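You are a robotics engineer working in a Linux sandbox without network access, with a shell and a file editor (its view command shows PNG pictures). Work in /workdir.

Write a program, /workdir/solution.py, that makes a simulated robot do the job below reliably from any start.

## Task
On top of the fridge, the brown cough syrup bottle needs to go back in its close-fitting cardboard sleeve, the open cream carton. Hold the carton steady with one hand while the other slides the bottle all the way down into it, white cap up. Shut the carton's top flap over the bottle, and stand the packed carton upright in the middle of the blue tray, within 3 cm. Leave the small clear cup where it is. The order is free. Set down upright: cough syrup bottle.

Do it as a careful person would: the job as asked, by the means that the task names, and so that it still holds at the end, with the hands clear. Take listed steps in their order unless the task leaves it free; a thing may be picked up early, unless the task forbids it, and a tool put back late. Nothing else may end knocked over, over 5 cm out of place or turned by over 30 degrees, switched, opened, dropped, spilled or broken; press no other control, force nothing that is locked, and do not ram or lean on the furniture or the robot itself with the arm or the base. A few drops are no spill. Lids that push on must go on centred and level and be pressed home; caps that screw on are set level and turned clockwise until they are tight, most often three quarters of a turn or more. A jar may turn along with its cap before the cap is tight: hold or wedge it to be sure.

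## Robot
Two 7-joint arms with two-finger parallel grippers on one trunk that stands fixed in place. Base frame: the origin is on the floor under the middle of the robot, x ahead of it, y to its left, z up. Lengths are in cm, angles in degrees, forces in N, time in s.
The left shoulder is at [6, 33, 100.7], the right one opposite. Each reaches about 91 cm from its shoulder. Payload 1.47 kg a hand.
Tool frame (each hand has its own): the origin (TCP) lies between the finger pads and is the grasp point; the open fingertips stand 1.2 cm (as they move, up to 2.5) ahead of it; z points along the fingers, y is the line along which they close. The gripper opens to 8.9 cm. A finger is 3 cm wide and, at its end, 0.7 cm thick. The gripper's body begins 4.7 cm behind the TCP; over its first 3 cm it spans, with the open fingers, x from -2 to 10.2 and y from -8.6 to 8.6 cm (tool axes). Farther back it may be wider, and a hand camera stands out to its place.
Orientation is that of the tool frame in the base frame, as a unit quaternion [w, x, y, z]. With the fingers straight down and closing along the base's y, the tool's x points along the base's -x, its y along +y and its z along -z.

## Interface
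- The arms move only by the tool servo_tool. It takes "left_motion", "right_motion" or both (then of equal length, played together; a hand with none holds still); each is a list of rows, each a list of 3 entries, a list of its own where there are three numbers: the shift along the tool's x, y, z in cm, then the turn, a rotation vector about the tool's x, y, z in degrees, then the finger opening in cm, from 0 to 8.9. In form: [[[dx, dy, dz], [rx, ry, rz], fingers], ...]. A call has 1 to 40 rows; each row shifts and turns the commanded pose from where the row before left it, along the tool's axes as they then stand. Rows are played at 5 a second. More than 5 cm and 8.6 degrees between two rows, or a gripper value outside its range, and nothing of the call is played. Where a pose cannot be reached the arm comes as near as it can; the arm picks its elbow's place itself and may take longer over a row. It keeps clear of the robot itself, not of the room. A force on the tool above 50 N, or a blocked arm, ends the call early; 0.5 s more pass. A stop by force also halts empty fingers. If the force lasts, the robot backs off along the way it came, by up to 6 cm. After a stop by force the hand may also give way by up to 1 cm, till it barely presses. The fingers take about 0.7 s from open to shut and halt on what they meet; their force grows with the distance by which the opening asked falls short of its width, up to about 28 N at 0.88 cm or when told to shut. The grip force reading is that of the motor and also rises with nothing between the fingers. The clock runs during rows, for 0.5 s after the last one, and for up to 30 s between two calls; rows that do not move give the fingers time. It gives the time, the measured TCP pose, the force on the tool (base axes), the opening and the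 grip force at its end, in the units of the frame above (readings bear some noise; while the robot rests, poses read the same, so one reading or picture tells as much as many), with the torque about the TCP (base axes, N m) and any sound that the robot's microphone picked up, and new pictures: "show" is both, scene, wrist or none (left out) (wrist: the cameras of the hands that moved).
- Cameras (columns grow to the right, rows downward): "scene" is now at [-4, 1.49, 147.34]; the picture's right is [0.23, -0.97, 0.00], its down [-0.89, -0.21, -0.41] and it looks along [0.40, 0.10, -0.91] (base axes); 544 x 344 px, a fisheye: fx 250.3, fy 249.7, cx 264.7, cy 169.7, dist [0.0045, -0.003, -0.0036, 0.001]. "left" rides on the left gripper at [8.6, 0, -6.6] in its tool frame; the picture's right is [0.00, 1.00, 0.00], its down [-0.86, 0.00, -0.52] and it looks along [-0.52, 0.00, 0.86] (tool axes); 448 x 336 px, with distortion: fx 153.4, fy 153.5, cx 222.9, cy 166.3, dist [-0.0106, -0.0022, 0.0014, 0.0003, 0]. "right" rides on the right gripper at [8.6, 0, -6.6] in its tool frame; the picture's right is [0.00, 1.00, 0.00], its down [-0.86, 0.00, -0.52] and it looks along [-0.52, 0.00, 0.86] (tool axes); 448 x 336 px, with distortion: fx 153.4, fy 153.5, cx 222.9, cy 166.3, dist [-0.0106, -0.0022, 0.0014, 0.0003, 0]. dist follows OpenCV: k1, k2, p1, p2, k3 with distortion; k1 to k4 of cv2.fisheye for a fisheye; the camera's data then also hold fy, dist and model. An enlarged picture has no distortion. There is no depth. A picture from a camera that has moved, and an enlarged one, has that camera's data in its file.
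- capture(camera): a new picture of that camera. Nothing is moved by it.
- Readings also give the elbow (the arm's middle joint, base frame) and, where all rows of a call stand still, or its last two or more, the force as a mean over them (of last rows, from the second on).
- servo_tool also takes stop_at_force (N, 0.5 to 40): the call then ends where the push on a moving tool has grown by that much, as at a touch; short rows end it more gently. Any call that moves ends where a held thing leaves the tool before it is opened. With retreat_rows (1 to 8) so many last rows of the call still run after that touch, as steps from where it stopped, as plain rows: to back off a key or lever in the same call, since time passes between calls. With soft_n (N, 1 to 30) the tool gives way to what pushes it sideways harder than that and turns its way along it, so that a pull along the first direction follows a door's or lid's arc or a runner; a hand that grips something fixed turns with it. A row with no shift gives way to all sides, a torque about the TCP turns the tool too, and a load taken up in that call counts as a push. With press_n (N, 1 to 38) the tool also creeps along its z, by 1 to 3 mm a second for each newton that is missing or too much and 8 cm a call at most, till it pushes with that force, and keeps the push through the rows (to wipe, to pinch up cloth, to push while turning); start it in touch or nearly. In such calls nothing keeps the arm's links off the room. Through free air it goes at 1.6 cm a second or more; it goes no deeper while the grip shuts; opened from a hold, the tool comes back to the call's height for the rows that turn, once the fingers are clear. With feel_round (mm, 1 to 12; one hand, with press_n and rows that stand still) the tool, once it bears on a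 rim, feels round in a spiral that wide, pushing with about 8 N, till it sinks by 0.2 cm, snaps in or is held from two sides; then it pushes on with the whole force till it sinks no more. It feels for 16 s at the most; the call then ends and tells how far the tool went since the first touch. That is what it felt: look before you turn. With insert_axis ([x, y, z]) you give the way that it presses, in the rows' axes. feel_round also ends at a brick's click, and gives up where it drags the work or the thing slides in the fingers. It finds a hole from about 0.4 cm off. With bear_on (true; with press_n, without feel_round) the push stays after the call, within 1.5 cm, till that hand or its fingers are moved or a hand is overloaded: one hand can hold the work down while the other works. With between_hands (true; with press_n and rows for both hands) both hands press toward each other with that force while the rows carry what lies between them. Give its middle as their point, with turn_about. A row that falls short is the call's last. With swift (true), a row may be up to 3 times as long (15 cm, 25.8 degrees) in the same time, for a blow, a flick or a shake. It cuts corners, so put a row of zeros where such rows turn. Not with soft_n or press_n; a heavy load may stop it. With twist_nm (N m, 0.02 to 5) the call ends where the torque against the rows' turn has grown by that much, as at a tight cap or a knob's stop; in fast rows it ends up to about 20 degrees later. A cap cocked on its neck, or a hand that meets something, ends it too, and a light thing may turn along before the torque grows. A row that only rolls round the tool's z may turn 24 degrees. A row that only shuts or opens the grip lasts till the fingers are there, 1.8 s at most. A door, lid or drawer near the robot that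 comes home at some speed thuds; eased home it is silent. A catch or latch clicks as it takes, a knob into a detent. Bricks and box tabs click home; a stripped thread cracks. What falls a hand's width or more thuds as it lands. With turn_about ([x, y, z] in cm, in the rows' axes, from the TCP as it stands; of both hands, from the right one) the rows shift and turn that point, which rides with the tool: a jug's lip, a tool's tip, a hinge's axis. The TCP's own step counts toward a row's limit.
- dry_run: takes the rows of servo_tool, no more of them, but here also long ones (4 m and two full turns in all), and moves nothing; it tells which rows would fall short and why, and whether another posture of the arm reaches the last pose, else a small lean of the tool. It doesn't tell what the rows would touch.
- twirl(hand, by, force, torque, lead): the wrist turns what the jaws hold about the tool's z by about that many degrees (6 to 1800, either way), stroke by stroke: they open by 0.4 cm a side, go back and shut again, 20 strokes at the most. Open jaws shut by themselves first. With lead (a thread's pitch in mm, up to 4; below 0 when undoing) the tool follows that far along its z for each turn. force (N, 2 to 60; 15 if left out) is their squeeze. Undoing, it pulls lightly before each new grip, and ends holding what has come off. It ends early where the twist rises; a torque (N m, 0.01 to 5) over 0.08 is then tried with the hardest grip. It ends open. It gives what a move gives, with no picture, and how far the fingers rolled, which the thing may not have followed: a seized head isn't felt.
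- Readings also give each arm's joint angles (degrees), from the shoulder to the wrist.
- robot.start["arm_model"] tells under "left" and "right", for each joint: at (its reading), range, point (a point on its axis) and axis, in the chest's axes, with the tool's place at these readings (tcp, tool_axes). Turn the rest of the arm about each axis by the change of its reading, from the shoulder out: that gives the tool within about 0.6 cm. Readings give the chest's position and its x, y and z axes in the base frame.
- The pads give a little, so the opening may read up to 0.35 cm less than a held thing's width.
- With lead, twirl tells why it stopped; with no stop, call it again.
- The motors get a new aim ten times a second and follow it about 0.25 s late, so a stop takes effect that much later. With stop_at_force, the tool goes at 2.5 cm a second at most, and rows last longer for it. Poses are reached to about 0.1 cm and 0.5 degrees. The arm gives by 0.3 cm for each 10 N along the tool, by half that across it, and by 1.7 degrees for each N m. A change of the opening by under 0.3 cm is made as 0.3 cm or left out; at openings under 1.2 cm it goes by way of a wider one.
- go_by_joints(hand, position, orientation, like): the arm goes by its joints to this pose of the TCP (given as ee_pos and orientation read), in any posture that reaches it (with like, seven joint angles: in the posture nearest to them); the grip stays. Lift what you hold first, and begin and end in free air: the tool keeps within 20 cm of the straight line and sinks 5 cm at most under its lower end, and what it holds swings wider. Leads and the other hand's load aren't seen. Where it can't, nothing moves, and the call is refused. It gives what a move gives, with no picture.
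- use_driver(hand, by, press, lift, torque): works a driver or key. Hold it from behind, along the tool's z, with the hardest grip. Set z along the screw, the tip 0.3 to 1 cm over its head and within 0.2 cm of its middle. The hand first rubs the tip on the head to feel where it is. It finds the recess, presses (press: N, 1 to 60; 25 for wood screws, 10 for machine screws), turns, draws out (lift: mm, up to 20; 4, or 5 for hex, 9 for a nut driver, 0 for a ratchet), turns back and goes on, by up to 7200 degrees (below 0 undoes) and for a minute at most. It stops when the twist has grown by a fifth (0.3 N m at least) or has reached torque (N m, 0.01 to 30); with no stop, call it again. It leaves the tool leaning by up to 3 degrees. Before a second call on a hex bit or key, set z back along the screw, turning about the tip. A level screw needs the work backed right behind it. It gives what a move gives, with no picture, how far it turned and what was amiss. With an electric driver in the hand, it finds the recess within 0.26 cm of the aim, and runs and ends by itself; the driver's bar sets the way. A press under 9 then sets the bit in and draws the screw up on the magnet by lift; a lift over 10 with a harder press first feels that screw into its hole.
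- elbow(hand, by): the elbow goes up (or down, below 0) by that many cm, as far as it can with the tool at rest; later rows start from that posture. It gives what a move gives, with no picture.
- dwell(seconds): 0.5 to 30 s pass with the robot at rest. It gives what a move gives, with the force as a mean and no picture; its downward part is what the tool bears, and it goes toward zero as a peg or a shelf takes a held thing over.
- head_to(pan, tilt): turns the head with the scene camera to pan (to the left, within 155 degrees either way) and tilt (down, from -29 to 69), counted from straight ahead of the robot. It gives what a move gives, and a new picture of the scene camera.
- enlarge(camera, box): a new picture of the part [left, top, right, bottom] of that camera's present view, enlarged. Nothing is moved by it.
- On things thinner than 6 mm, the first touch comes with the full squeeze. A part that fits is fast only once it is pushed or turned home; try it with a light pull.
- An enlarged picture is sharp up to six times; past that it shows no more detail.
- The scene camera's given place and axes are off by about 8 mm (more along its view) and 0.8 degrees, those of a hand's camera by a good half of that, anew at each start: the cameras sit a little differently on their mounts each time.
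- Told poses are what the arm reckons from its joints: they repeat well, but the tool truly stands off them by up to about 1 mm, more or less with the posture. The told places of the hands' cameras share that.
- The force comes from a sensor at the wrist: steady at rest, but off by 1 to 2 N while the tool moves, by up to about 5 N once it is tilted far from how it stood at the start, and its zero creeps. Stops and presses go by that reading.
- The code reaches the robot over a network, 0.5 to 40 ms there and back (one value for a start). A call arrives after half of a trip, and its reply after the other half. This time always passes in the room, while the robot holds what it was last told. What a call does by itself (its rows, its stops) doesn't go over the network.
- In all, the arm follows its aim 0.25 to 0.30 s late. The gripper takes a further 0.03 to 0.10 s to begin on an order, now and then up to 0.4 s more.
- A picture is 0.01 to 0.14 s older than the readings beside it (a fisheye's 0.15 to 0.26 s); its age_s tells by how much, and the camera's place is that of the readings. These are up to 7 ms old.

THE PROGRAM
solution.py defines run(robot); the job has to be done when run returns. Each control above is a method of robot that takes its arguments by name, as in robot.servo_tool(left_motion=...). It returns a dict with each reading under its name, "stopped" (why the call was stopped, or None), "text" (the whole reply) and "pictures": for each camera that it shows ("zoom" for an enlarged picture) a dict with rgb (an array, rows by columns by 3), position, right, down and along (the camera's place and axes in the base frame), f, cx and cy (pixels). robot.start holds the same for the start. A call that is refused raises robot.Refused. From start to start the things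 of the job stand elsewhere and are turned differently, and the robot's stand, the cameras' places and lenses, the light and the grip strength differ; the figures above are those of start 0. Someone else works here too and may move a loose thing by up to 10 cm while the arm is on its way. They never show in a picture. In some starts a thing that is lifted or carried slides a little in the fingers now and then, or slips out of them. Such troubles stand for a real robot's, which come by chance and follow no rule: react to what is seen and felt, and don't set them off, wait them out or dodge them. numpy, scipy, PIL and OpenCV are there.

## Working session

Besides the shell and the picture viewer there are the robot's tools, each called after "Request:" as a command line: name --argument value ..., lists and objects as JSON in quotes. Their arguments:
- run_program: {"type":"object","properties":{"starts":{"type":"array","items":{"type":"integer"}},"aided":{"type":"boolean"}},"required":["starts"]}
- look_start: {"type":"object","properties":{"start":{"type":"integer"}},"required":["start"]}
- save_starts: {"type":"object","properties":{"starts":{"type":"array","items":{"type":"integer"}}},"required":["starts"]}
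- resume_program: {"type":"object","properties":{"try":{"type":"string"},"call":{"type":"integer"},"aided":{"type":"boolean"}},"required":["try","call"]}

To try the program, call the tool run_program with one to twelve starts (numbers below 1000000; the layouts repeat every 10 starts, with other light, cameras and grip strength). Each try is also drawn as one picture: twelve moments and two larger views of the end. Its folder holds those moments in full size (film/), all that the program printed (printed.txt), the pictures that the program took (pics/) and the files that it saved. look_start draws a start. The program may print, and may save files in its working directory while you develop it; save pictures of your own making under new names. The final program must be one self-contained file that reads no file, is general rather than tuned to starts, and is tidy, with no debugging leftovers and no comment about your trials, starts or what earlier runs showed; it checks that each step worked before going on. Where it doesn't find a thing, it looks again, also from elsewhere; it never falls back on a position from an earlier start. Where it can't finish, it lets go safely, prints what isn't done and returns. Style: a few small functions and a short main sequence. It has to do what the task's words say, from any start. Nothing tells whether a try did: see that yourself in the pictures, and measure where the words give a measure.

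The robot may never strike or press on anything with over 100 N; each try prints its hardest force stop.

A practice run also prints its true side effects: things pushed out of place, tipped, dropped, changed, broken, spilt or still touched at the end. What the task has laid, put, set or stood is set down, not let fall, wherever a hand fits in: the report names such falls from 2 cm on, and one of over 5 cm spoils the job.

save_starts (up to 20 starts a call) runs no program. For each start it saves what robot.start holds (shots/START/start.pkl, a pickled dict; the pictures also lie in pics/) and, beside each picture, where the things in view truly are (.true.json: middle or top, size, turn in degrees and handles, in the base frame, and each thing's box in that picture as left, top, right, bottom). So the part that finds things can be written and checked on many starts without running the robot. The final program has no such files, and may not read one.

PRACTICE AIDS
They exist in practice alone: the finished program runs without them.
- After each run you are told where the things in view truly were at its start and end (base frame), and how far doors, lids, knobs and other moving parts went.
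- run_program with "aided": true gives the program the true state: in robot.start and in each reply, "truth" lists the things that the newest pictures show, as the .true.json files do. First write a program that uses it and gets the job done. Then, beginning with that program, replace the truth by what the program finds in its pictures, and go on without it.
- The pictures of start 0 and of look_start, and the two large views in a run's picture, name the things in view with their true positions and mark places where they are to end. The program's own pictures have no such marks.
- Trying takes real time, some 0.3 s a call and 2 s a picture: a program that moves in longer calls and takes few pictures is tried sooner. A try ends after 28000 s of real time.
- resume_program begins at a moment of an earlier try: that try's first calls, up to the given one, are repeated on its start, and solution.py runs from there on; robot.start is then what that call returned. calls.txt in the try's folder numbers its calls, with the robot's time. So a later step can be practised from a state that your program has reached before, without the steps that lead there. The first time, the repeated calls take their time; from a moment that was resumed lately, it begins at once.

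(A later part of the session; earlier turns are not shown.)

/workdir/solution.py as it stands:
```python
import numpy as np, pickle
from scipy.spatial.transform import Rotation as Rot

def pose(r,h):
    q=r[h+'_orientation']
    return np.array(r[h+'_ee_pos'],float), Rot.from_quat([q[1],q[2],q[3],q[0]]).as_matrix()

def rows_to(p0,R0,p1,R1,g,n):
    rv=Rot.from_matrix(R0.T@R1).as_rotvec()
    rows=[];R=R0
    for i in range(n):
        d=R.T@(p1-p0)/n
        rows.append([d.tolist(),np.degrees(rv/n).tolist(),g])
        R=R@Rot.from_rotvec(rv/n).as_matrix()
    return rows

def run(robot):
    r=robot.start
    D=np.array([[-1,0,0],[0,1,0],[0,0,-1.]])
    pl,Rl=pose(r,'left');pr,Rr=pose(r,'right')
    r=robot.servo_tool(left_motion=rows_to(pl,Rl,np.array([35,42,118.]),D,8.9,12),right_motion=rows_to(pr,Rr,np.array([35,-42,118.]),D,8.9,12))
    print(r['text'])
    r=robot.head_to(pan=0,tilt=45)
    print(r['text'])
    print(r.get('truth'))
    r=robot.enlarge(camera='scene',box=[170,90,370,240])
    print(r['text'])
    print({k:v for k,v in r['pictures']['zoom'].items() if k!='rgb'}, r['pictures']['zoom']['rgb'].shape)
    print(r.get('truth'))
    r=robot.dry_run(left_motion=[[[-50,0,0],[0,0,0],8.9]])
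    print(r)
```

View /workdir/pics/m_z.png

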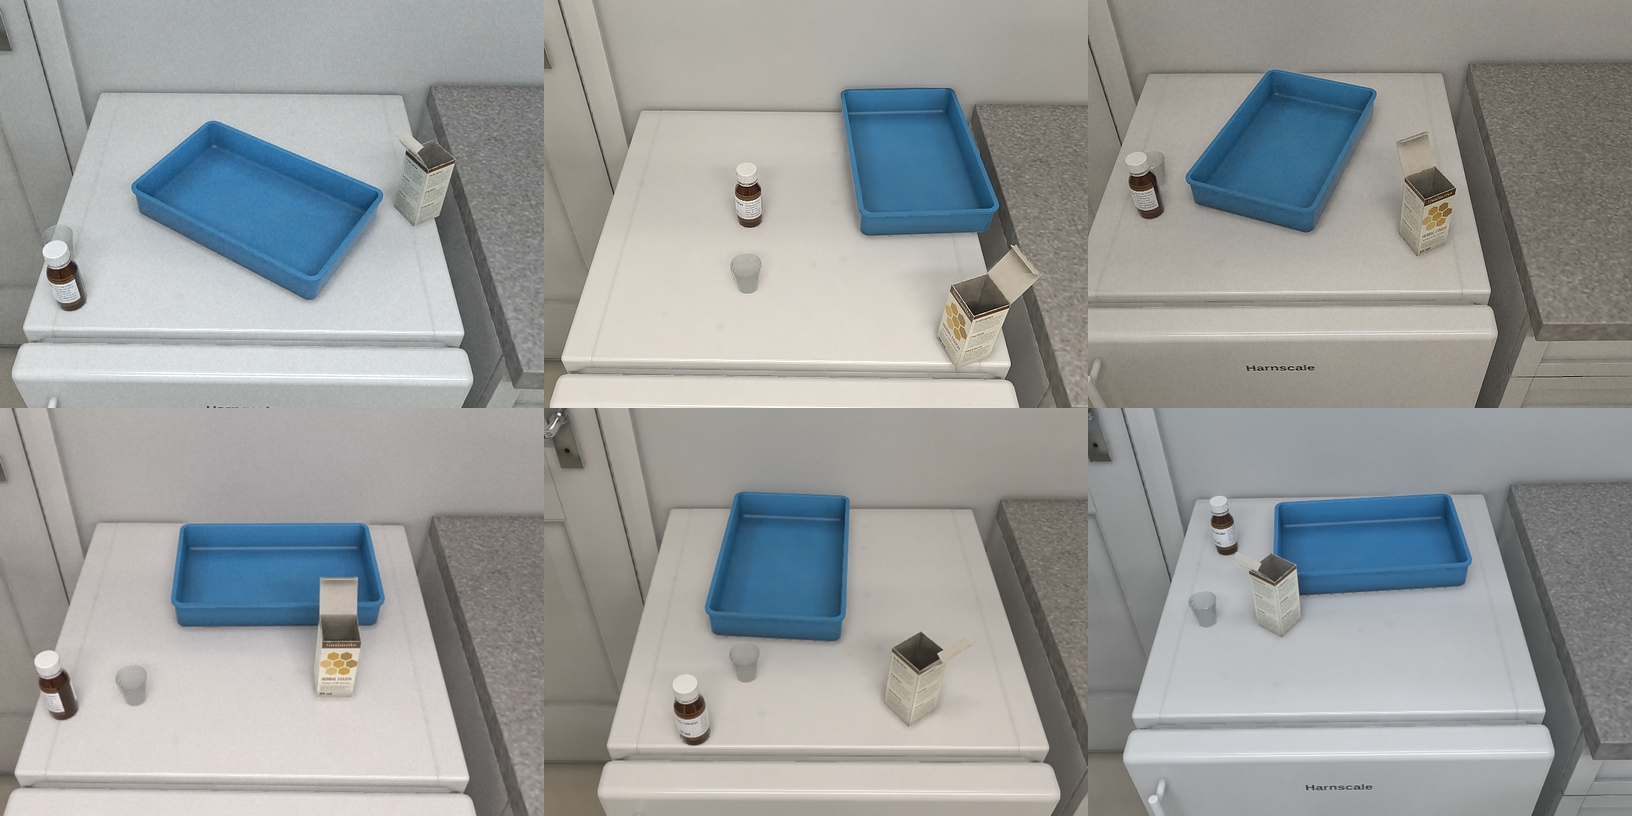

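```bash
mkdir -p /workdir/dev; cd /workdir/dev; cat > lib0.py <<'E'
import numpy as np, pickle
from scipy.spatial.transform import Rotation as Rot
np.set_printoptions(precision=2, suppress=True)
LOG=open('log.txt','w')
def log(*a):
    print(*a,file=LOG,flush=True)

def frame(psi,beta):
    return Rot.from_euler('ZY',[psi,-beta],degrees=True).as_matrix()@np.diag([1.,-1,-1])
def dirv(psi): return np.array([np.cos(np.radians(psi)),np.sin(np.radians(psi)),0])
Z=np.array([0,0,1.])
class Bot:
    def __init__(s,robot):
        s.robot=robot; s.r=robot.start; s.truth={}; s.note(robot.start)
        s.grip={h:(8.9 if s.r[h+'_grip_width']>8 else 0.) for h in('left','right')}
    def note(s,r):
        if 'left_ee_pos' in r: s.r=r
        for t in r.get('truth') or []:
            k={'cough syrup bottle':'bottle','opened cough syrup carton':'carton','cough syrup carton flap':'flap','blue stock tray':'tray','dosing cup':'cup'}.get(t['name'],t['name'])
            if 'top' in t: k+='_top'
            s.truth[k]=t
        return r
    def pose(s,h):
        q=s.r[h+'_orientation']
        return np.array(s.r[h+'_ee_pos'],float), Rot.from_quat([q[1],q[2],q[3],q[0]]).as_matrix()
    def angles(s,h):
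        p,R=s.pose(h)
        psi=np.degrees(np.arctan2(R[0,1],-R[1,1]))
        mid=-40 if h=='left' else 40
        psi=mid+(psi-mid+180)%360-180
        beta=np.degrees(np.arctan2(R[2,0],-R[2,2]))
        return psi,beta
    def rows(s,h,way,g=None,step=4.,turn=8.):
        if g is not None: s.grip[h]=g
        p,R=s.pose(h); a=np.array(s.angles(h)); rows=[]
        for w in way:
            p1=np.array(w[0],float); a1=np.array(w[1:3],float) if len(w)>1 else a
            n=int(max(1,np.ceil(np.linalg.norm(p1-p)/step),np.ceil(np.linalg.norm(a1-a)/turn)))
            for i in range(1,n+1):
                R1=frame(*(a+(a1-a)*i/n))
                rows.append([(R.T@(p1-p)/n).tolist(),Rot.from_matrix(R.T@R1).as_rotvec(degrees=True).tolist(),s.grip[h]])
                R=R1
            p,a=p1,a1
        return rows
    def go(s,h,*way,g=None,step=4.,turn=7.5,hold=0,tag='',**kw):
        rows=s.rows(h,way,g,step,turn)+[[[0,0,0],[0,0,0],s.grip[h]]]*hold
        for i in range(0,len(rows),40):
            r=s.note(s.robot.servo_tool(**{h+'_motion':rows[i:i+40]},**kw))
            if r['stopped']: break
        s.say(h,tag)
        return r
    def say(s,h,tag=''):
        r=s.r
        extra={k:v for k,v in r.items() if not k.startswith(('left_','right_','chest','head','clock','text','pictures','truth','stopped','arm_model'))}
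        log(f"{r['clock']:.1f} {tag} {h[0]} p{r[h+'_ee_pos']} a{np.array(s.angles(h))} F{r[h+'_force']} w{r[h+'_grip_width']} gf{r[h+'_grip_force']} j{np.round(r[h+'_joint angles']).astype(int).tolist()}",r['stopped'] or '',extra or '')
    def fingers(s,h,g,tag='grip',**kw):
        return s.go(h,g=g,hold=3,tag=tag,**kw)
    def zoom(s,cam,pt,size):
        import cv2
        pic=s.note(s.robot.capture(camera=cam))['pictures'][cam]
        d=np.array(pt)-pic['position']; c=np.array([d@pic['right'],d@pic['down'],d@pic['along']])
        if pic['model']=='fisheye':
            rr=np.hypot(c[0],c[1]); k=np.arctan2(rr,c[2])/rr
        else: k=1/c[2]
        u,v=pic['cx']+pic['f']*c[0]*k,pic['cy']+pic['f']*c[1]*k
        hw=size/2*pic['f']/np.linalg.norm(d); H,W=pic['rgb'].shape[:2]
        box=[int(max(0,u-hw)),int(max(0,v-hw)),int(min(W,u+hw)),int(min(H,v+hw))]
        return s.note(s.robot.enlarge(camera=cam,box=box))['pictures']['zoom']
    def tr(s,*ks):
        for k in ks:
            t=s.truth.get(k,{})
            log('   truth',k,{a:t[a] for a in('centre','yaw','tilt','foot_top_z','now','handles') if a in t})
E
cat > e1.py <<'E'
def run(robot):
    b=Bot(robot)
    b.go('left',((35,42,118),-180,0))
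    b.go('right',((35,-42,118),180,0))
    b.note(robot.head_to(pan=0,tilt=45))
    c=np.array(b.truth['carton']['centre']); bo=np.array(b.truth['bottle']['centre'])
    psi=b.truth['carton']['yaw']+90
    b.zoom('scene',c+3*Z,16); b.zoom('scene',bo,14)
    d=dirv(psi)
    b.go('right',((40,-25,118),0,0))
    T=np.array([c[0],c[1],91.])-1.2*d
    b.go('right',(T-8*d+12*Z,psi,60),(T-8*d+3*Z,psi,88),show='both')
    b.go('right',(T-8*d,psi,88),(T,psi,88),step=2,show='both')
    b.fingers('right',4.4)
    b.zoom('right',c+4*Z,14)
    b.tr('carton','flap')
    b.go('left',((bo[0],bo[1],112),-30,0))
    b.go('left',((bo[0],bo[1],102),-30,0),show='both')
    b.zoom('left',bo+2*Z,14)
    b.go('left',((bo[0],bo[1],97.2+1),-30,0),g=0,hold=3)
    b.go('left',((bo[0],bo[1],96.5),-30,0),stop_at_force=2,step=0.2,tag='touch cap')
    b.tr('bottle','lid')
    b.go('left',((bo[0],bo[1],100),-30,0))
    b.go('left',((bo[0],bo[1],96.4),-30,0),g=5,step=0.5)
    b.fingers('left',0)
    b.zoom('left',bo+2*Z,14)
    b.zoom('scene',bo+5*Z,20)
    b.tr('bottle','lid')
    b.go('left',((bo[0],bo[1],114),-30,0),step=2)
    b.go('left',((c[0],c[1],114),psi,0),step=2)
    b.go('left',((c[0],c[1],108.5),psi,0),step=2,show='both')
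    b.zoom('left',c+5*Z,14)
    b.zoom('right',c+6*Z,14)
    b.zoom('scene',c+8*Z,30)
    b.tr('bottle','lid','carton','flap')
E
cat lib0.py e1.py > ../solution.py
cat > mont.py <<'E'
import sys,glob
from PIL import Image, ImageDraw
def mont(files,out,cols=3,w=500):
    ims=[Image.open(f).convert('RGB') for f in files]
    ims=[i.resize((w,int(i.height*w/i.width)),Image.LANCZOS) for i in ims]
    h=max(i.height for i in ims)
    W=Image.new('RGB',(w*cols,h*((len(ims)+cols-1)//cols)))
    for k,i in enumerate(ims):
        ImageDraw.Draw(i).text((3,3),'/'.join(files[k].split('/')[-3:]).replace('/pics',''),fill=(255,0,0))
        W.paste(i,((k%cols)*w,(k//cols)*h))
    W.save(out)
if __name__=='__main__':
    mont(sys.argv[3:],'/workdir/pics/m.png',int(sys.argv[1]),int(sys.argv[2]))
E
```

```text
(no output)
```

Request:
run_program --starts '[6]' --aided true

```text
start 6: the program ran to its end; ended at 40 s after 35 calls; force stops 0; side effects: cough bottle/cap is still touched; picture: runs/003_start6/film.png
truly, at the start (base frame, cm): cough syrup bottle middle [47.8, 25.4, 89.8], turned 146.0 degrees; opened cough syrup carton middle [52.8, -10.0, 90.3], turned -89.0 degrees; opened cough syrup carton top [52.8, -10.0, 85.3], turned -89.0 degrees; cough syrup carton flap middle [56.6, -9.9, 97.6], turned to 125.0 degrees (shut 0.0, open 170.0); blue stock tray top [72.8, -2.4, 85.3], turned 1.0 degrees; lid middle [47.8, 25.4, 94.2], turned 146.0 degrees; dosing cup middle [50.0, 16.4, 87.1], turned -180.0 degrees
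truly, at the end (base frame, cm): cough syrup bottle middle [52.9, -10.0, 101.9], turned 176.0 degrees; opened cough syrup carton middle [52.8, -10.0, 90.3], turned -89.0 degrees; opened cough syrup carton top [52.8, -10.0, 85.3], turned -89.0 degrees; cough syrup carton flap middle [56.6, -9.9, 97.6], turned to 125.0 degrees (shut 0.0, open 170.0); blue stock tray top [72.8, -2.4, 85.3], turned 1.0 degrees; lid middle [52.9, -10.0, 106.3], turned 176.0 degrees; dosing cup middle [50.0, 16.4, 87.1], turned -180.0 degrees; blue stock tray middle [72.8, -2.4, 87.5], turned 1.0 degrees
truly, parts that move: cough syrup carton flap turns from 0 (shut) to 170 (open) degrees: 125 at the start, 125 to 125 on the way, 125 at the end; light switch rocker turns from -7 (shut) to 7 (open) degrees: 7 at the start, 7 to 7 on the way, 7 at the end
```

```bash
cd /workdir; cat runs/003_start6/log.txt; python3 dev/mont.py 4 450 runs/003_start6/pics/*zoom.png
```

```text
2.0  l p[35.0, 42.02, 118.04] a[-180.   -0.] F[-0.3, -0.7, -0.1] w8.87 gf0.0 j[54, -45, -37, 106, -27, 110, -164]  {"left joints allow a turn about the tool's z of": [60.0, -360.0]}
4.6  r p[35.05, -41.91, 118.07] a[180.11  -0.  ] F[0.0, 0.0, -0.1] w8.87 gf0.0 j[58, -47, -38, 106, -29, 112, -161]  {"right joints allow a turn about the tool's z of": [360.0, -60.0]}
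11.6  r p[40.01, -24.99, 118.07] a[0.   0.11] F[0.0, 0.1, -0.2] w8.87 gf0.1 j[18, -21, -3, 102, -1, 98, 14]  {"right joints allow a turn about the tool's z of": [170.0, -260.0]}
14.6  r p[43.57, -10.17, 93.99] a[ 0.65 88.06] F[-0.4, -0.2, -0.1] w8.87 gf0.1 j[-32, -98, 101, 167, -6, -22, 109]  {"right joints allow a turn about the tool's z of": [30.0, -320.0]}
16.8  r p[45.85, -10.18, 91.03] a[ 1.31 87.89] F[-0.4, -0.1, -0.2] w8.87 gf0.0 j[-38, -103, 106, 163, -3, -25, 113]  {'right hand out of reach, approached as far as the arm can': "row 4 (row 4: the arm would meet the robot's body; short by 1.8 cm and 0.0 degrees)", "right joints allow a turn about the tool's z of": [0.0, -320.0]}
18.8 grip r p[45.83, -10.19, 91.04] a[ 1.22 87.89] F[-0.5, 0.0, -0.2] w4.43 gf0.0 j[-38, -103, 106, 163, -3, -25, 113]  {"right joints allow a turn about the tool's z of": [0.0, -320.0]}
   truth carton {'centre': [52.8, -10.0, 90.3], 'yaw': -89.0, 'tilt': 0, 'foot_top_z': [85.0, 95.7]}
   truth flap {'centre': [56.6, -9.9, 97.6], 'now': 125.0, 'handles': [[57.9, -9.9, 99.6]]}
23.4  l p[47.84, 25.34, 112.02] a[-29.8    0.03] F[0.1, -0.2, -0.2] w8.87 gf0.0 j[29, -10, -17, 102, -3, 88, -17]  {"left joints allow a turn about the tool's z of": [160.0, -190.0]}
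24.6  l p[47.72, 25.47, 102.0] a[-29.91  -0.08] F[-0.1, 0.0, 0.1] w8.87 gf0.1 j[28, -11, -16, 119, -3, 71, -17]  {"left joints allow a turn about the tool's z of": [160.0, -190.0]}
26.1  l p[47.88, 25.38, 98.23] a[-30.16  -0.17] F[0.0, -0.2, 0.1] w0.0 gf22.8 j[28, -9, -16, 124, -3, 65, -17]  {"left joints allow a turn about the tool's z of": [160.0, -190.0]}
27.9 touch cap l p[47.88, 25.37, 97.38] a[-30.16  -0.17] F[0.1, -0.2, 0.6] w0.0 gf21.4 j[28, -9, -16, 125, -3, 64, -17] stopped in row 7 (left hand): the force on the tool changed by as much as was asked; the commanded pose now lies on the row's line, as far along as the tool got {"left joints allow a turn about the tool's z of": [160.0, -190.0]}
   truth bottle {'centre': [47.8, 25.4, 89.8], 'yaw': 146.0, 'tilt': 0, 'foot_top_z': [85.0, 94.6]}
   truth lid {'centre': [47.8, 25.4, 94.2], 'yaw': 146.0, 'tilt': 0, 'foot_top_z': [93.4, 95.0]}
28.7  l p[47.71, 25.48, 99.96] a[-30.16   0.58] F[0.3, -0.4, -0.1] w0.0 gf22.7 j[28, -11, -16, 123, -3, 67, -18]  {"left joints allow a turn about the tool's z of": [160.0, -190.0]}
30.9  l p[47.78, 25.45, 96.39] a[-29.77   0.06] F[0.0, -0.3, 0.2] w4.99 gf0.0 j[27, -9, -16, 126, -2, 62, -18]  {"left joints allow a turn about the tool's z of": [160.0, -190.0]}
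32.3 grip l p[47.8, 25.41, 96.37] a[-29.66  -0.44] F[0.1, 0.0, 0.0] w2.85 gf28.3 j[27, -8, -16, 126, -3, 62, -17]  {"left joints allow a turn about the tool's z of": [160.0, -190.0]}
   truth bottle {'centre': [47.8, 25.4, 89.8], 'yaw': 146.0, 'tilt': 0, 'foot_top_z': [85.0, 94.6]}
   truth lid {'centre': [47.8, 25.4, 94.2], 'yaw': 146.0, 'tilt': 0, 'foot_top_z': [93.4, 95.0]}
34.7  l p[47.76, 25.45, 113.98] a[-30.27   0.11] F[0.3, -0.1, -1.3] w2.85 gf27.6 j[26, -9, -14, 98, -2, 91, -18]  {"left joints allow a turn about the tool's z of": [160.0, -190.0]}
38.7  l p[52.19, -5.96, 114.02] a[-2.52  0.24] F[0.5, 0.4, -1.5] w2.85 gf27.7 j[40, 44, -1, 24, 1, 112, 38]  {'left hand out of reach, approached as far as the arm can': 'row 17 (row 17: the arm is stretched; short by 2.1 cm and 2.0 degrees)', "left joints allow a turn about the tool's z of": [220.0, -140.0]}
40.3  l p[52.82, -10.05, 108.45] a[1.03 0.12] F[0.4, -0.2, -1.6] w2.85 gf27.7 j[44, 46, -3, 30, 2, 104, 43]  {"left joints allow a turn about the tool's z of": [220.0, -130.0]}
   truth bottle {'centre': [52.9, -10.0, 101.9], 'yaw': 176.0, 'tilt': 1, 'foot_top_z': [97.1, 106.7]}
   truth lid {'centre': [52.9, -10.0, 106.3], 'yaw': 176.0, 'tilt': 1, 'foot_top_z': [105.5, 107.1]}
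   truth carton {'centre': [52.8, -10.0, 90.3], 'yaw': -89.0, 'tilt': 0, 'foot_top_z': [85.0, 95.7]}
   truth flap {'centre': [56.6, -9.9, 97.6], 'now': 125.0, 'handles': [[57.9, -9.9, 99.6]]}
```

View /workdir/pics/m.png

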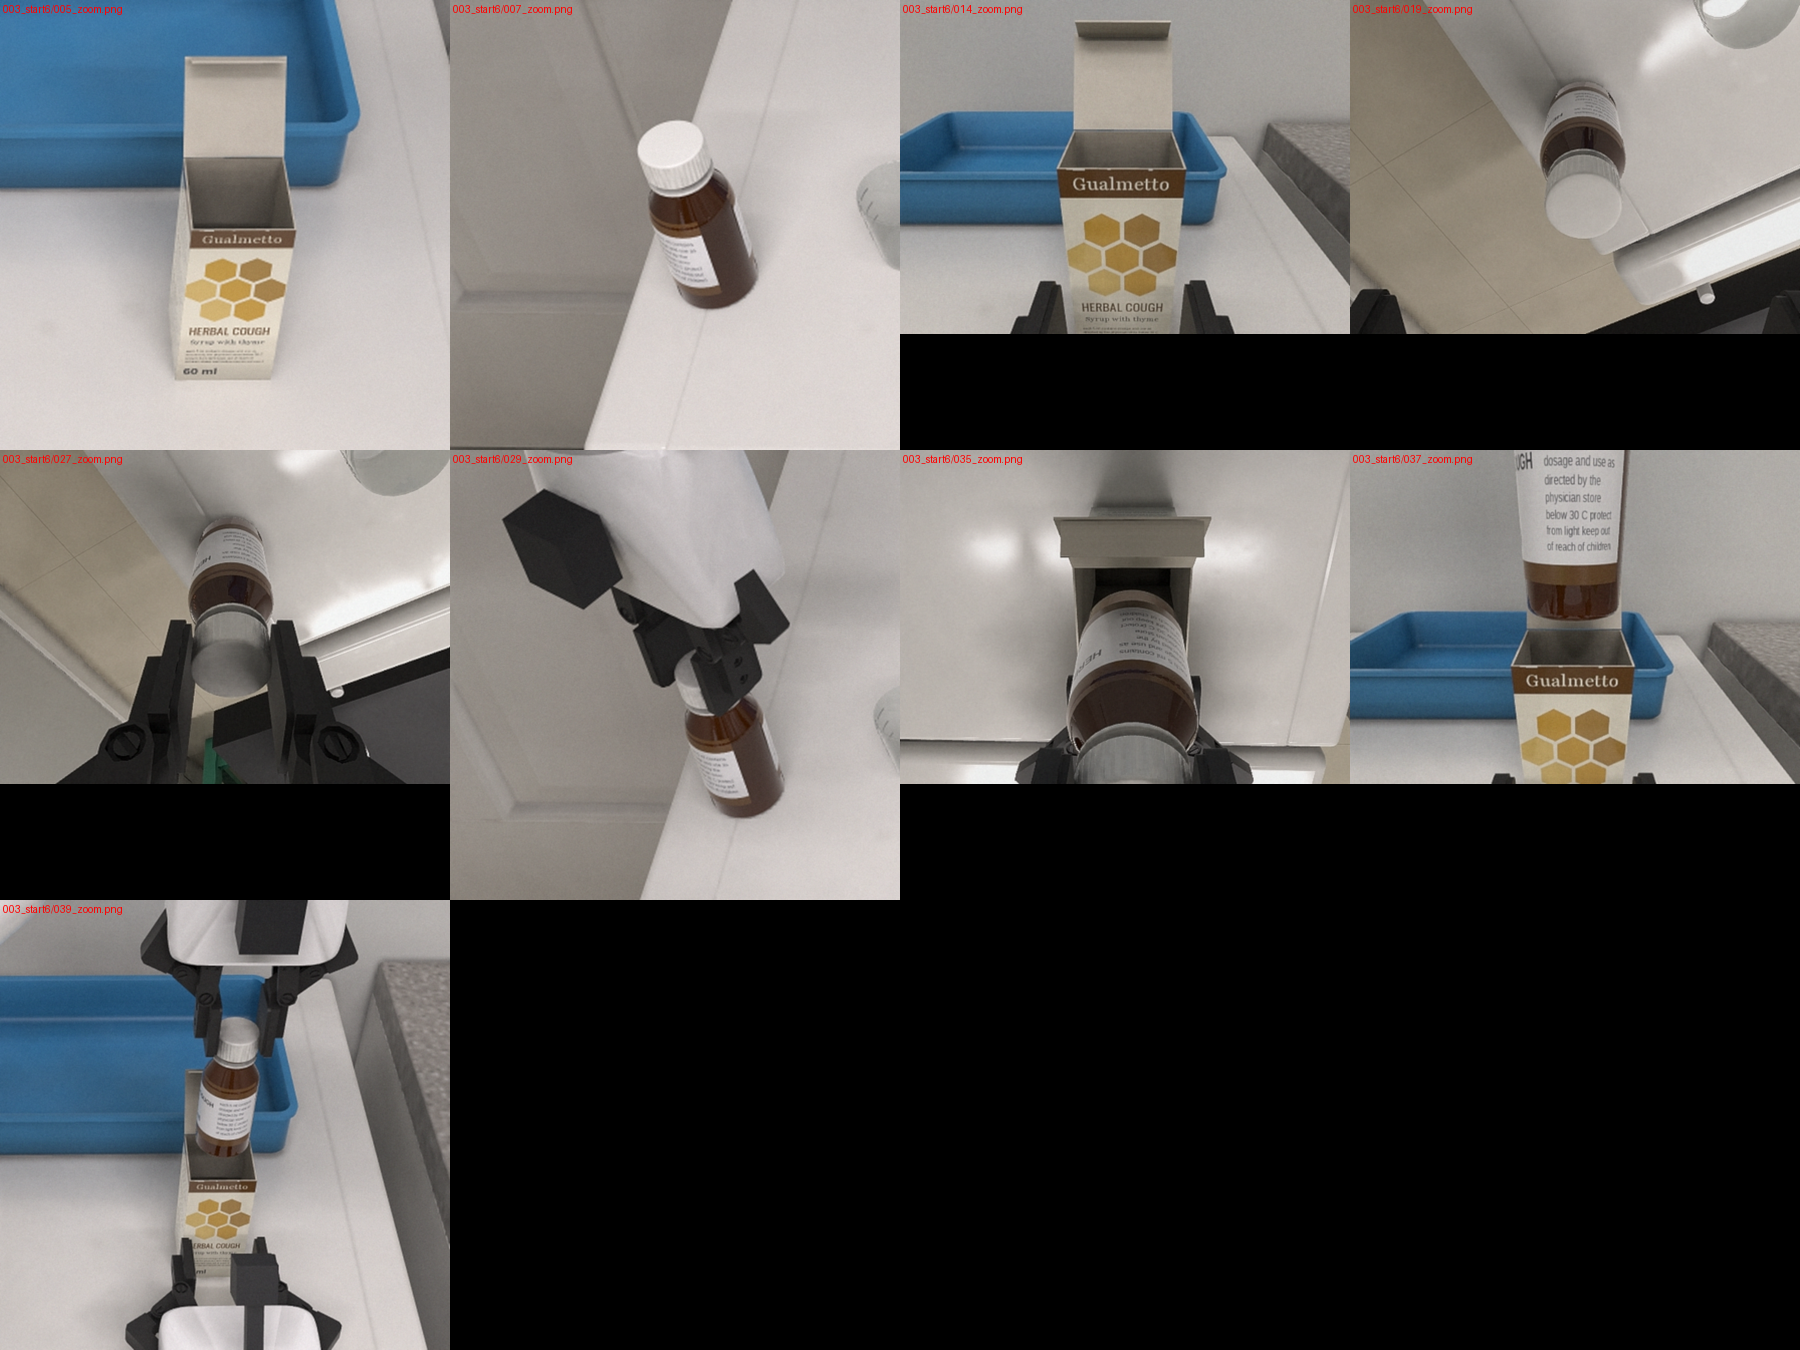

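View /workdir/runs/003_start6/film.png

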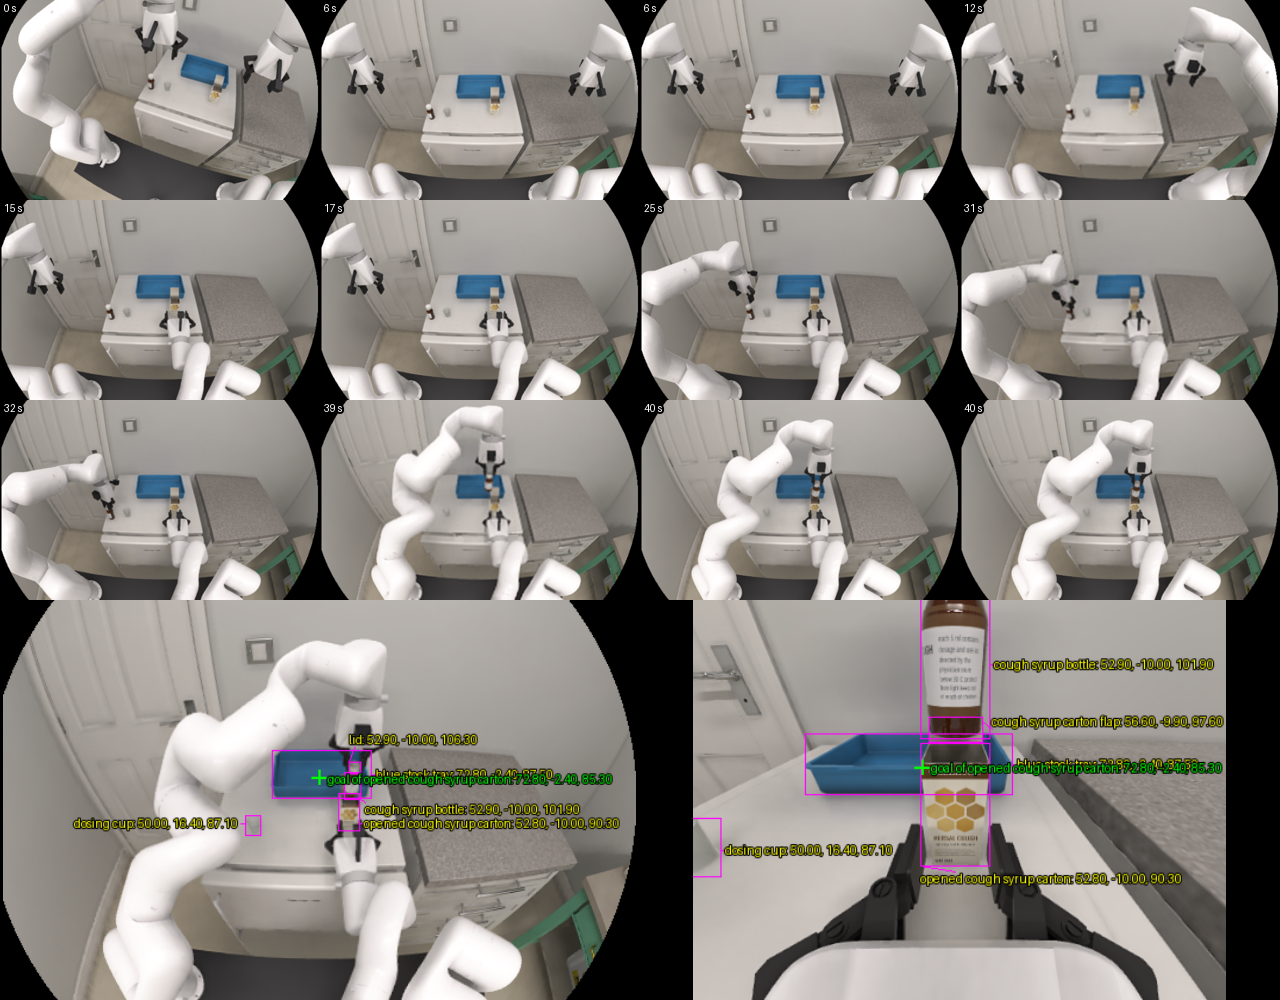

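```bash
cd /workdir/dev; cat > kin.py <<'E'
import numpy as np, pickle
from scipy.spatial.transform import Rotation as Rot
from scipy.optimize import least_squares
np.set_printoptions(precision=1, suppress=True, linewidth=150)
M=pickle.load(open('/workdir/shots/0/start.pkl','rb'))['arm_model']
CH=np.array([0,0,100.7])
def frame(psi,beta):
    return Rot.from_euler('ZY',[psi,-beta],degrees=True).as_matrix()@np.diag([1.,-1,-1])
def dirv(psi): return np.array([np.cos(np.radians(psi)),np.sin(np.radians(psi)),0])
def fk(h,q):
    m=M[h]; R=np.eye(3); t=np.zeros(3); pts=[];axs=[]
    for a,p,q0,qi in zip(m['axis'],m['point'],m['at'],q):
        a=np.array(a)/np.linalg.norm(a);p=np.array(p)
        pts.append(R@p+t+CH); axs.append(R@a)
        K=np.array([[0,-a[2],a[1]],[a[2],0,-a[0]],[-a[1],a[0],0]]); th=np.radians(qi-q0)
        Ri=np.eye(3)+np.sin(th)*K+(1-np.cos(th))*K@K
        t=t+R@(p-Ri@p); R=R@Ri
    return R@np.array(m['tcp'])+t+CH, R@np.array(m['tool_axes']).T, np.array(pts), np.array(axs)
def ik(h,p,R,q0,w=0.002):
    rg=np.array(M[h]['range'])
    def f(q):
        P,Q,_,_=fk(h,q)
        return np.r_[P-p,20*Rot.from_matrix(Q@R.T).as_rotvec(),w*(q-q0)]
    s=least_squares(f,np.clip(q0,rg[:,0]+1,rg[:,1]-1),bounds=(rg[:,0],rg[:,1]),max_nfev=60)
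    return s.x,np.linalg.norm(s.fun[:6])
E
cat > k1.py <<'E'
from kin import *
print(fk('right',[-38, -103, 106, 163, -3, -25, 113])[::2])
print(fk('right',np.zeros(7))[2])
rng=np.random.default_rng(0)
for p,psi,be in [((48,0,91),35,85),((48,0,91),60,85),((50,12,91),45,85)]:
    print(p,psi,be)
    out=[]
    for k in range(40):
        q0=rng.uniform([-60,-60,-90,40,-170,-60,-170],[90,80,90,160,170,170,170])
        q,e=ik('right',np.array(p),frame(psi,be),q0)
        if e<0.1:
            pts=fk('right',q)[2]; out.append((pts[3][2],q,pts[3],pts[4]))
    for o in sorted(out,key=lambda o:-o[0])[::2]: print(np.round(o[1]),'elbow',o[2],'wrist',o[3])
E
python3 k1.py
```

```text
(array([45.8, -9.8, 91.1]), array([[  6. , -33. , 100.7],
       [  6. , -33. , 100.7],
       [-16.5, -15.4,  94.1],
       [-13.1, -11.7,  92.7],
       [ 21.4, -17.4,  94.9],
       [ 21.4, -17.4,  94.9],
       [ 30.8, -10.2,  91.6]]))
[[  6.  -33.  100.7]
 [  6.  -33.  100.7]
 [  6.  -33.  130. ]
 [ 11.2 -33.  130. ]
 [  3.5 -33.  164.3]
 [  3.5 -33.  164.3]
 [ -4.1 -33.  174. ]]
(48, 0, 91) 35 85
[  18.    8.   22.  150. -175.   62.  175.] elbow [ 13.8 -28.4 129.1] wrist [ 28.8 -14.2 100.7]
[  18.    8.   22.  150. -175.   62.  175.] elbow [ 13.8 -28.4 129.1] wrist [ 28.8 -14.2 100.7]
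[  12.    8.   27.  150. -175.   62.  174.] elbow [ 14.  -28.8 129. ] wrist [ 28.8 -14.3 100.7]
[   5.    9.   34.  150. -175.   62.  173.] elbow [ 14.4 -29.3 129. ] wrist [ 28.9 -14.5 100.7]
[   4.    9.   36.  150. -175.   62.  173.] elbow [ 14.5 -29.4 129. ] wrist [ 28.9 -14.5 100.7]
[  88.   11.  -47.  149. -173.   61. -175.] elbow [ 10.1 -24.1 128.8] wrist [ 28.  -13.2 100.7]
[  88.   11.  -47.  149. -173.   61. -175.] elbow [ 10.1 -24.1 128.8] wrist [ 28.  -13.2 100.7]
[  88.   11.  -47.  149. -173.   61. -175.] elbow [ 10.1 -24.1 128.8] wrist [ 28.  -13.2 100.7]
[ 37.  39.   4. 144.   5. -88.  -2.] elbow [ 23.7 -19.1 120.2] wrist [ 27.2 -14.3  85.6]
[  7.  47.  36. 144.   1. -90. -26.] elbow [ 29.7 -27.  117.7] wrist [ 25.5 -11.7  86.3]
[ 77.  48. -39. 145.  10. -85.  28.] elbow [ 14.5  -9.9 117.4] wrist [ 29.4 -17.4  86.5]
[ 80.  50. -42. 146.  10. -85.  31.] elbow [ 13.6  -9.1 116.7] wrist [ 29.7 -17.7  86.7]
[-49.  57.  78. 150. 175.  62. 126.] elbow [ 26.4 -48.4 115.9] wrist [ 31.7 -18.9  97.6]
[-49.  57.  78. 150. 175.  62. 126.] elbow [ 26.5 -48.5 115.8] wrist [ 31.7 -18.9  97.6]
[ -5.  56.  50. 144.  -2. -89. -39.] elbow [ 32.3 -31.3 114.5] wrist [ 24.7 -10.4  87.3]
[-10.  62.  56. 144.  -3. -89. -48.] elbow [ 33.5 -33.7 112.1] wrist [24.3 -9.8 88. ]
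[-54.  81.  77. 149. 171.  59. 104.] elbow [ 27.2 -53.5 104.3] wrist [ 32.2 -20.1  94.9]
(48, 0, 91) 60 85
[  28.   10.   -3.  146.  141.   66. -165.] elbow [ 15.2 -28.4 128.6] wrist [ 34.3 -19.7 100.4]
[  20.   10.    5.  146.  141.   65. -166.] elbow [ 15.5 -29.  128.6] wrist [ 34.4 -19.8 100.5]
[  12.   10.   13.  146.  141.   64. -167.] elbow [ 15.9 -29.7 128.6] wrist [ 34.5 -19.9 100.5]
[  -7.   12.   32.  145.  140.   62. -170.] elbow [ 16.8 -31.6 128.4] wrist [ 34.8 -20.  100.6]
[  -9.   12.   33.  145.  140.   62. -170.] elbow [ 16.8 -31.7 128.4] wrist [ 34.9 -20.1 100.6]
[  71.   14.  -46.  147.  144.   72. -158.] elbow [ 13.  -24.1 128.2] wrist [ 33.6 -19.4 100.2]
[-45.  30.  69. 143. 137.  48. 175.] elbow [ 21.1 -41.1 125. ] wrist [ 36.6 -21.1 100.7]
[-45.  30.  69. 143. 137.  48. 175.] elbow [ 21.1 -41.1 125. ] wrist [ 36.6 -21.1 100.7]
[-50.  40.  74. 141. 137.  41. 167.] elbow [ 22.8 -45.  122.1] wrist [ 37.5 -21.6 100.5]
[ 20.  40.   1. 138. -40. -84.   0.] elbow [ 27.6 -25.2 119.7] wrist [ 35.4 -21.9  85.6]
[  1.  42.  20. 140. -42. -76. -10.] elbow [ 29.3 -30.8 119.1] wrist [ 34.2 -21.2  85.7]
[-10.  45.  31. 141. -43. -72. -17.] elbow [ 30.1 -34.3 118.1] wrist [ 33.5 -20.7  85.9]
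[ 50.  47. -31. 136. -32. -95.  20.] elbow [ 23.8 -16.1 117.5] wrist [ 37.6 -23.1  86. ]
[-19.  50.  40. 143. -43. -66. -24.] elbow [ 30.7 -38.  116.5] wrist [ 32.7 -20.2  86.3]
[ -66.  -73.  102.  151.  175.   94. -111.] elbow [ -0.6  -5.  108.4] wrist [ 29.7 -17.5  95.9]
[ 132.  -86. -110.  150.  -22.  -43.  -76.] elbow [ 29.4 -51.4 101.2] wrist [ 29.3 -17.8  91.3]
[-60.  97.  79. 132. 175.  13.  83.] elbow [ 24.9 -55.5  95.9] wrist [ 42.2 -25.1  92.2]
[ -61.  104.   77.  132. -175.   13.   67.] elbow [ 24.  -55.3  92.6] wrist [ 41.6 -25.   90.2]
[ 115. -116. -105.  133. -158.   16.   39.] elbow [ 21.5 -54.2  86.6] wrist [ 39.6 -24.1  87.3]
(50, 12, 91) 45 85
[ 107.   41.  -61.  129. -175.   53. -148.] elbow [  4.2 -11.6 121.3] wrist [30.1 -2.1 99.5]
[ 47.  44.  -1. 126.   1. -75.   1.] elbow [ 22.6 -15.3 118. ] wrist [32.2 -5.9 85.6]
[ 39.  45.   9. 126.   0. -75.  -6.] elbow [ 24.4 -17.2 117.9] wrist [31.6 -5.3 85.6]
[ 33.  46.  16. 126.  -0. -75. -11.] elbow [ 25.8 -18.6 117.6] wrist [31.1 -4.8 85.7]
[ 67.  47. -24. 126.   3. -75.  17.] elbow [ 17.8 -11.  117. ] wrist [33.7 -7.4 85.9]
[-25.  58.  71. 129. 175.  53. 128.] elbow [ 31.5 -39.6 114.6] wrist [37.1 -9.3 97.8]
[-26.  59.  72. 129. 175.  53. 127.] elbow [ 31.6 -39.9 114.2] wrist [37.2 -9.4 97.7]
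[-26.  60.  72. 129. 175.  53. 127.] elbow [ 31.7 -40.  114. ] wrist [37.2 -9.4 97.7]
[ 150.  -73. -104.  129.  174.   52.  113.] elbow [ 33.1 -42.9 107.9] wrist [ 37.7 -10.1  96.1]
[ 124.   82.  -78.  128. -173.   48. -105.] elbow [ -5.9  -5.9 103.9] wrist [27.6 -0.1 95.1]
[-34.  89.  79. 128. 173.  50.  97.] elbow [ 33.3 -44.9 100.2] wrist [ 38.  -10.6  94.1]
[ 129.  118.  -84.  127. -174.   44.  -67.] elbow [-6.2 -9.9 86.5] wrist [27.5 -0.6 90.2]
```

```bash
cd /workdir/dev; cat > k2.py <<'E'
from kin import *
for be in (70,):
  for x,y in [(48,0),(52,0),(56,0),(46,10),(50,10),(55,10),(50,20)]:
    rad=np.degrees(np.arctan2(y+33,x-6))
    for psi in (10,rad,65):
        p=np.array([x,y,89.])-1.8*dirv(psi)
        q,e=ik('right',p,frame(psi,be),np.array([rad,30,0,130,0,-60,0]),w=0.002)
        pts=fk('right',q)[2]
        print(be,x,y,round(psi),round(e,1),np.round(q),'elbow',pts[3],'wrist',pts[4])
E
python3 k2.py
cat > e2.py <<'E'
def run(robot):
    b=Bot(robot)
    b.go('left',((35,42,118),-180,0))
    b.go('right',((35,-42,118),180,0))
    b.note(robot.head_to(pan=0,tilt=45))
    c=np.array(b.truth['carton']['centre'])*[1,1,0]; bo=np.array(b.truth['bottle']['centre'])*[1,1,0]
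    psi=b.truth['carton']['yaw']+90
    b.go('right',((40,-25,118),psi,0),(c+106*Z,psi,0),show='wrist')
    b.zoom('right',c+93*Z,16)
    b.go('right',(c+96.2*Z,psi,0),g=7.5,step=2)
    b.fingers('right',4.6,show='both');b.fingers('right',4.3);b.fingers('right',4.0); b.fingers('right',0)
    b.zoom('right',c+95*Z,16)
    b.tr('carton','flap')
    w=np.array([53,0,0.]); h=35; d=dirv(h)
    b.go('right',(c+98*Z,psi,0),(w+98*Z,h,0),step=2)
    b.go('right',(w+95.5*Z,h,0),step=0.3,stop_at_force=2,tag='down')
    b.fingers('right',7.5)
    b.go('right',(w+106*Z,h,0),show='both')
    b.tr('carton','flap')
    T=w+89*Z-1.8*d
    b.go('right',(T-9*d+15*Z,h,35),(T-7*d+3*Z,h,70),show='both',g=7.5)
    b.go('right',(T,h,70),step=2,show='both')
    b.fingers('right',0)
    b.zoom('right',w+95*Z,16)
    b.tr('carton','flap')
    b.go('left',((bo[0],bo[1],112),-30,0))
    b.go('left',((bo[0],bo[1],96.4),-30,0),g=5,step=2,hold=1)
    b.fingers('left',0)
    b.go('left',(bo+109*Z,-30,0),step=2)
    b.go('left',(w+109*Z+8*dirv(h+90),h,0),step=2)
    b.go('left',(w+108.3*Z,h,0),step=2,show='both')
    b.zoom('left',w+95*Z,14)
    b.zoom('right',w+96*Z,14)
    b.zoom('scene',w+98*Z,30)
    b.tr('bottle','lid','carton','flap')
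    b.go('left',(w+105*Z,h,0),step=0.3,stop_at_force=3,tag='in')
    b.go('left',(w+101*Z,h,0),step=0.5,stop_at_force=3,tag='in')
    b.go('left',(w+98.3*Z,h,0),step=0.5,stop_at_force=3,tag='in')
    b.zoom('right',w+96*Z,14)
    b.go('left',(w+96.6*Z,h,0),step=0.2,stop_at_force=3,tag='in')
    b.zoom('right',w+96*Z,14)
    b.zoom('left',w+95*Z,14)
    b.zoom('scene',w+98*Z,20)
    b.tr('bottle','lid','carton','flap')
E
sed -i "s/'left_','right_','chest'/'left_','right_','left joints','right joints','chest'/" lib0.py
cat lib0.py e2.py > ../solution.py
```

```text
70 48 0 10 0.0 [ 53.  32.  11. 139.  56. -69. -12.] elbow [ 17.3 -16.5 122.8] wrist [20.6 -3.2 90.5]
70 48 0 38 0.0 [ 38.  27.   0. 153.   0. -70.  -0.] elbow [ 20.  -22.  124.5] wrist [ 26.3 -17.   90.3]
70 48 0 65 0.0 [ 24.  32. -10. 140. -53. -69.  11.] elbow [ 24.4 -25.9 123. ] wrist [ 37.7 -25.6  90.4]
70 52 0 10 0.0 [ 50.  34.   8. 135.  51. -66. -13.] elbow [ 18.7 -16.8 122.2] wrist [24.6 -3.1 90.5]
70 52 0 36 0.0 [ 36.  29.   0. 147.   0. -66.  -0.] elbow [ 21.2 -22.1 123.9] wrist [ 29.6 -16.1  90.3]
70 52 0 65 0.0 [ 21.  35. -10. 131. -57. -67.  16.] elbow [ 26.  -26.2 121.7] wrist [ 42.3 -25.8  90.6]
70 56 0 10 0.0 [ 47.  35.   6. 130.  48. -62. -14.] elbow [ 20.  -17.  121.5] wrist [28.6 -2.9 90.5]
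70 56 0 33 0.0 [ 33.  31.   0. 140.   0. -62.  -0.] elbow [ 22.4 -22.2 123.1] wrist [ 33.  -15.2  90.3]
70 56 0 65 0.0 [ 20.  39. -11. 121. -61. -65.  23.] elbow [ 27.6 -26.3 120.1] wrist [ 47.1 -26.1  90.8]
70 46 10 10 0.0 [ 59.  42.  15. 117.  68. -69. -26.] elbow [ 16.6 -12.3 119.2] wrist [18.5  8.6 91. ]
70 46 10 47 0.0 [ 47.  30.   0. 143.   0. -63.  -0.] elbow [ 19.1 -18.9 123.4] wrist [ 27.2 -10.2  90.3]
70 46 10 65 0.0 [ 35.  33.  -4. 137. -37. -62.   9.] elbow [ 22.8 -21.7 122.5] wrist [ 35.4 -15.5  90.4]
70 50 10 10 0.0 [ 57.  43.  13. 113.  65. -66. -28.] elbow [ 17.9 -12.5 118.7] wrist [22.5  8.8 91.1]
70 50 10 44 0.0 [ 44.  32.   0. 137.   0. -60.  -0.] elbow [ 20.4 -18.9 122.6] wrist [30.3 -9.3 90.3]
70 50 10 65 0.0 [ 31.  36.  -4. 129. -43. -59.  13.] elbow [ 24.6 -22.3 121.4] wrist [ 39.9 -15.7  90.5]
70 55 10 10 0.0 [ 54.  45.  10. 107.  62. -61. -30.] elbow [ 19.6 -12.7 117.7] wrist [27.5  9.  91.3]
70 55 10 41 0.0 [ 41.  36.   0. 129.   0. -55.  -0.] elbow [ 22.  -18.9 121.4] wrist [34.3 -8.2 90.3]
70 55 10 65 0.0 [ 27.  41.  -4. 117. -50. -56.  20.] elbow [ 26.8 -22.9 119.5] wrist [ 45.7 -15.9  90.7]
70 50 20 10 0.0 [ 59.  59.  21.  80.  72. -68. -49.] elbow [ 18.7  -8.4 111.6] wrist [22.7 21.  92.8]
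70 50 20 50 0.0 [ 50.  39.   0. 121.   0. -51.  -0.] elbow [ 20.4 -15.6 120. ] wrist [32.4 -1.2 90.3]
70 50 20 65 0.0 [ 38.  41.   2. 116. -32. -50.  11.] elbow [ 24.4 -18.7 119.2] wrist [39.7 -5.6 90.4]
```

Request:
run_program --starts '[6]' --aided true

```text
start 6: the program ran to its end; ended at 54 s after 46 calls; force stops 0; side effects: carton c broken; carton c is still touched; cough bottle/cap is still touched; picture: runs/004_start6/film.png
truly, at the start (base frame, cm): cough syrup bottle middle [47.8, 25.4, 89.8], turned 146.0 degrees; opened cough syrup carton middle [52.8, -10.0, 90.3], turned -89.0 degrees; opened cough syrup carton top [52.8, -10.0, 85.3], turned -89.0 degrees; cough syrup carton flap middle [56.6, -9.9, 97.6], turned to 125.0 degrees (shut 0.0, open 170.0); blue stock tray top [72.8, -2.4, 85.3], turned 1.0 degrees; lid middle [47.8, 25.4, 94.2], turned 146.0 degrees; dosing cup middle [50.0, 16.4, 87.1], turned -180.0 degrees
truly, at the end (base frame, cm): cough syrup bottle middle [53.0, 0.1, 100.1], turned -149.0 degrees; opened cough syrup carton middle [53.0, 0.1, 90.4], turned -55.0 degrees; cough syrup carton flap middle [56.1, 2.2, 97.6], turned to 125.3 degrees (shut 0.0, open 170.0); blue stock tray top [72.8, -2.4, 85.3], turned 1.0 degrees; lid middle [53.1, 0.0, 104.5], turned -149.0 degrees; dosing cup middle [50.0, 16.4, 87.1], turned -180.0 degrees; blue stock tray middle [72.8, -2.4, 87.5], turned 1.0 degrees; light switch rocker middle [88.4, 17.0, 124.3], turned to 7.0 degrees (shut -7.0, open 7.0)
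truly, parts that move: cough syrup carton flap turns from 0 (shut) to 170 (open) degrees: 125 at the start, 125 to 125.3 on the way, 125.3 at the end; light switch rocker turns from -7 (shut) to 7 (open) degrees: 7 at the start, 7 to 7 on the way, 7 at the end
```

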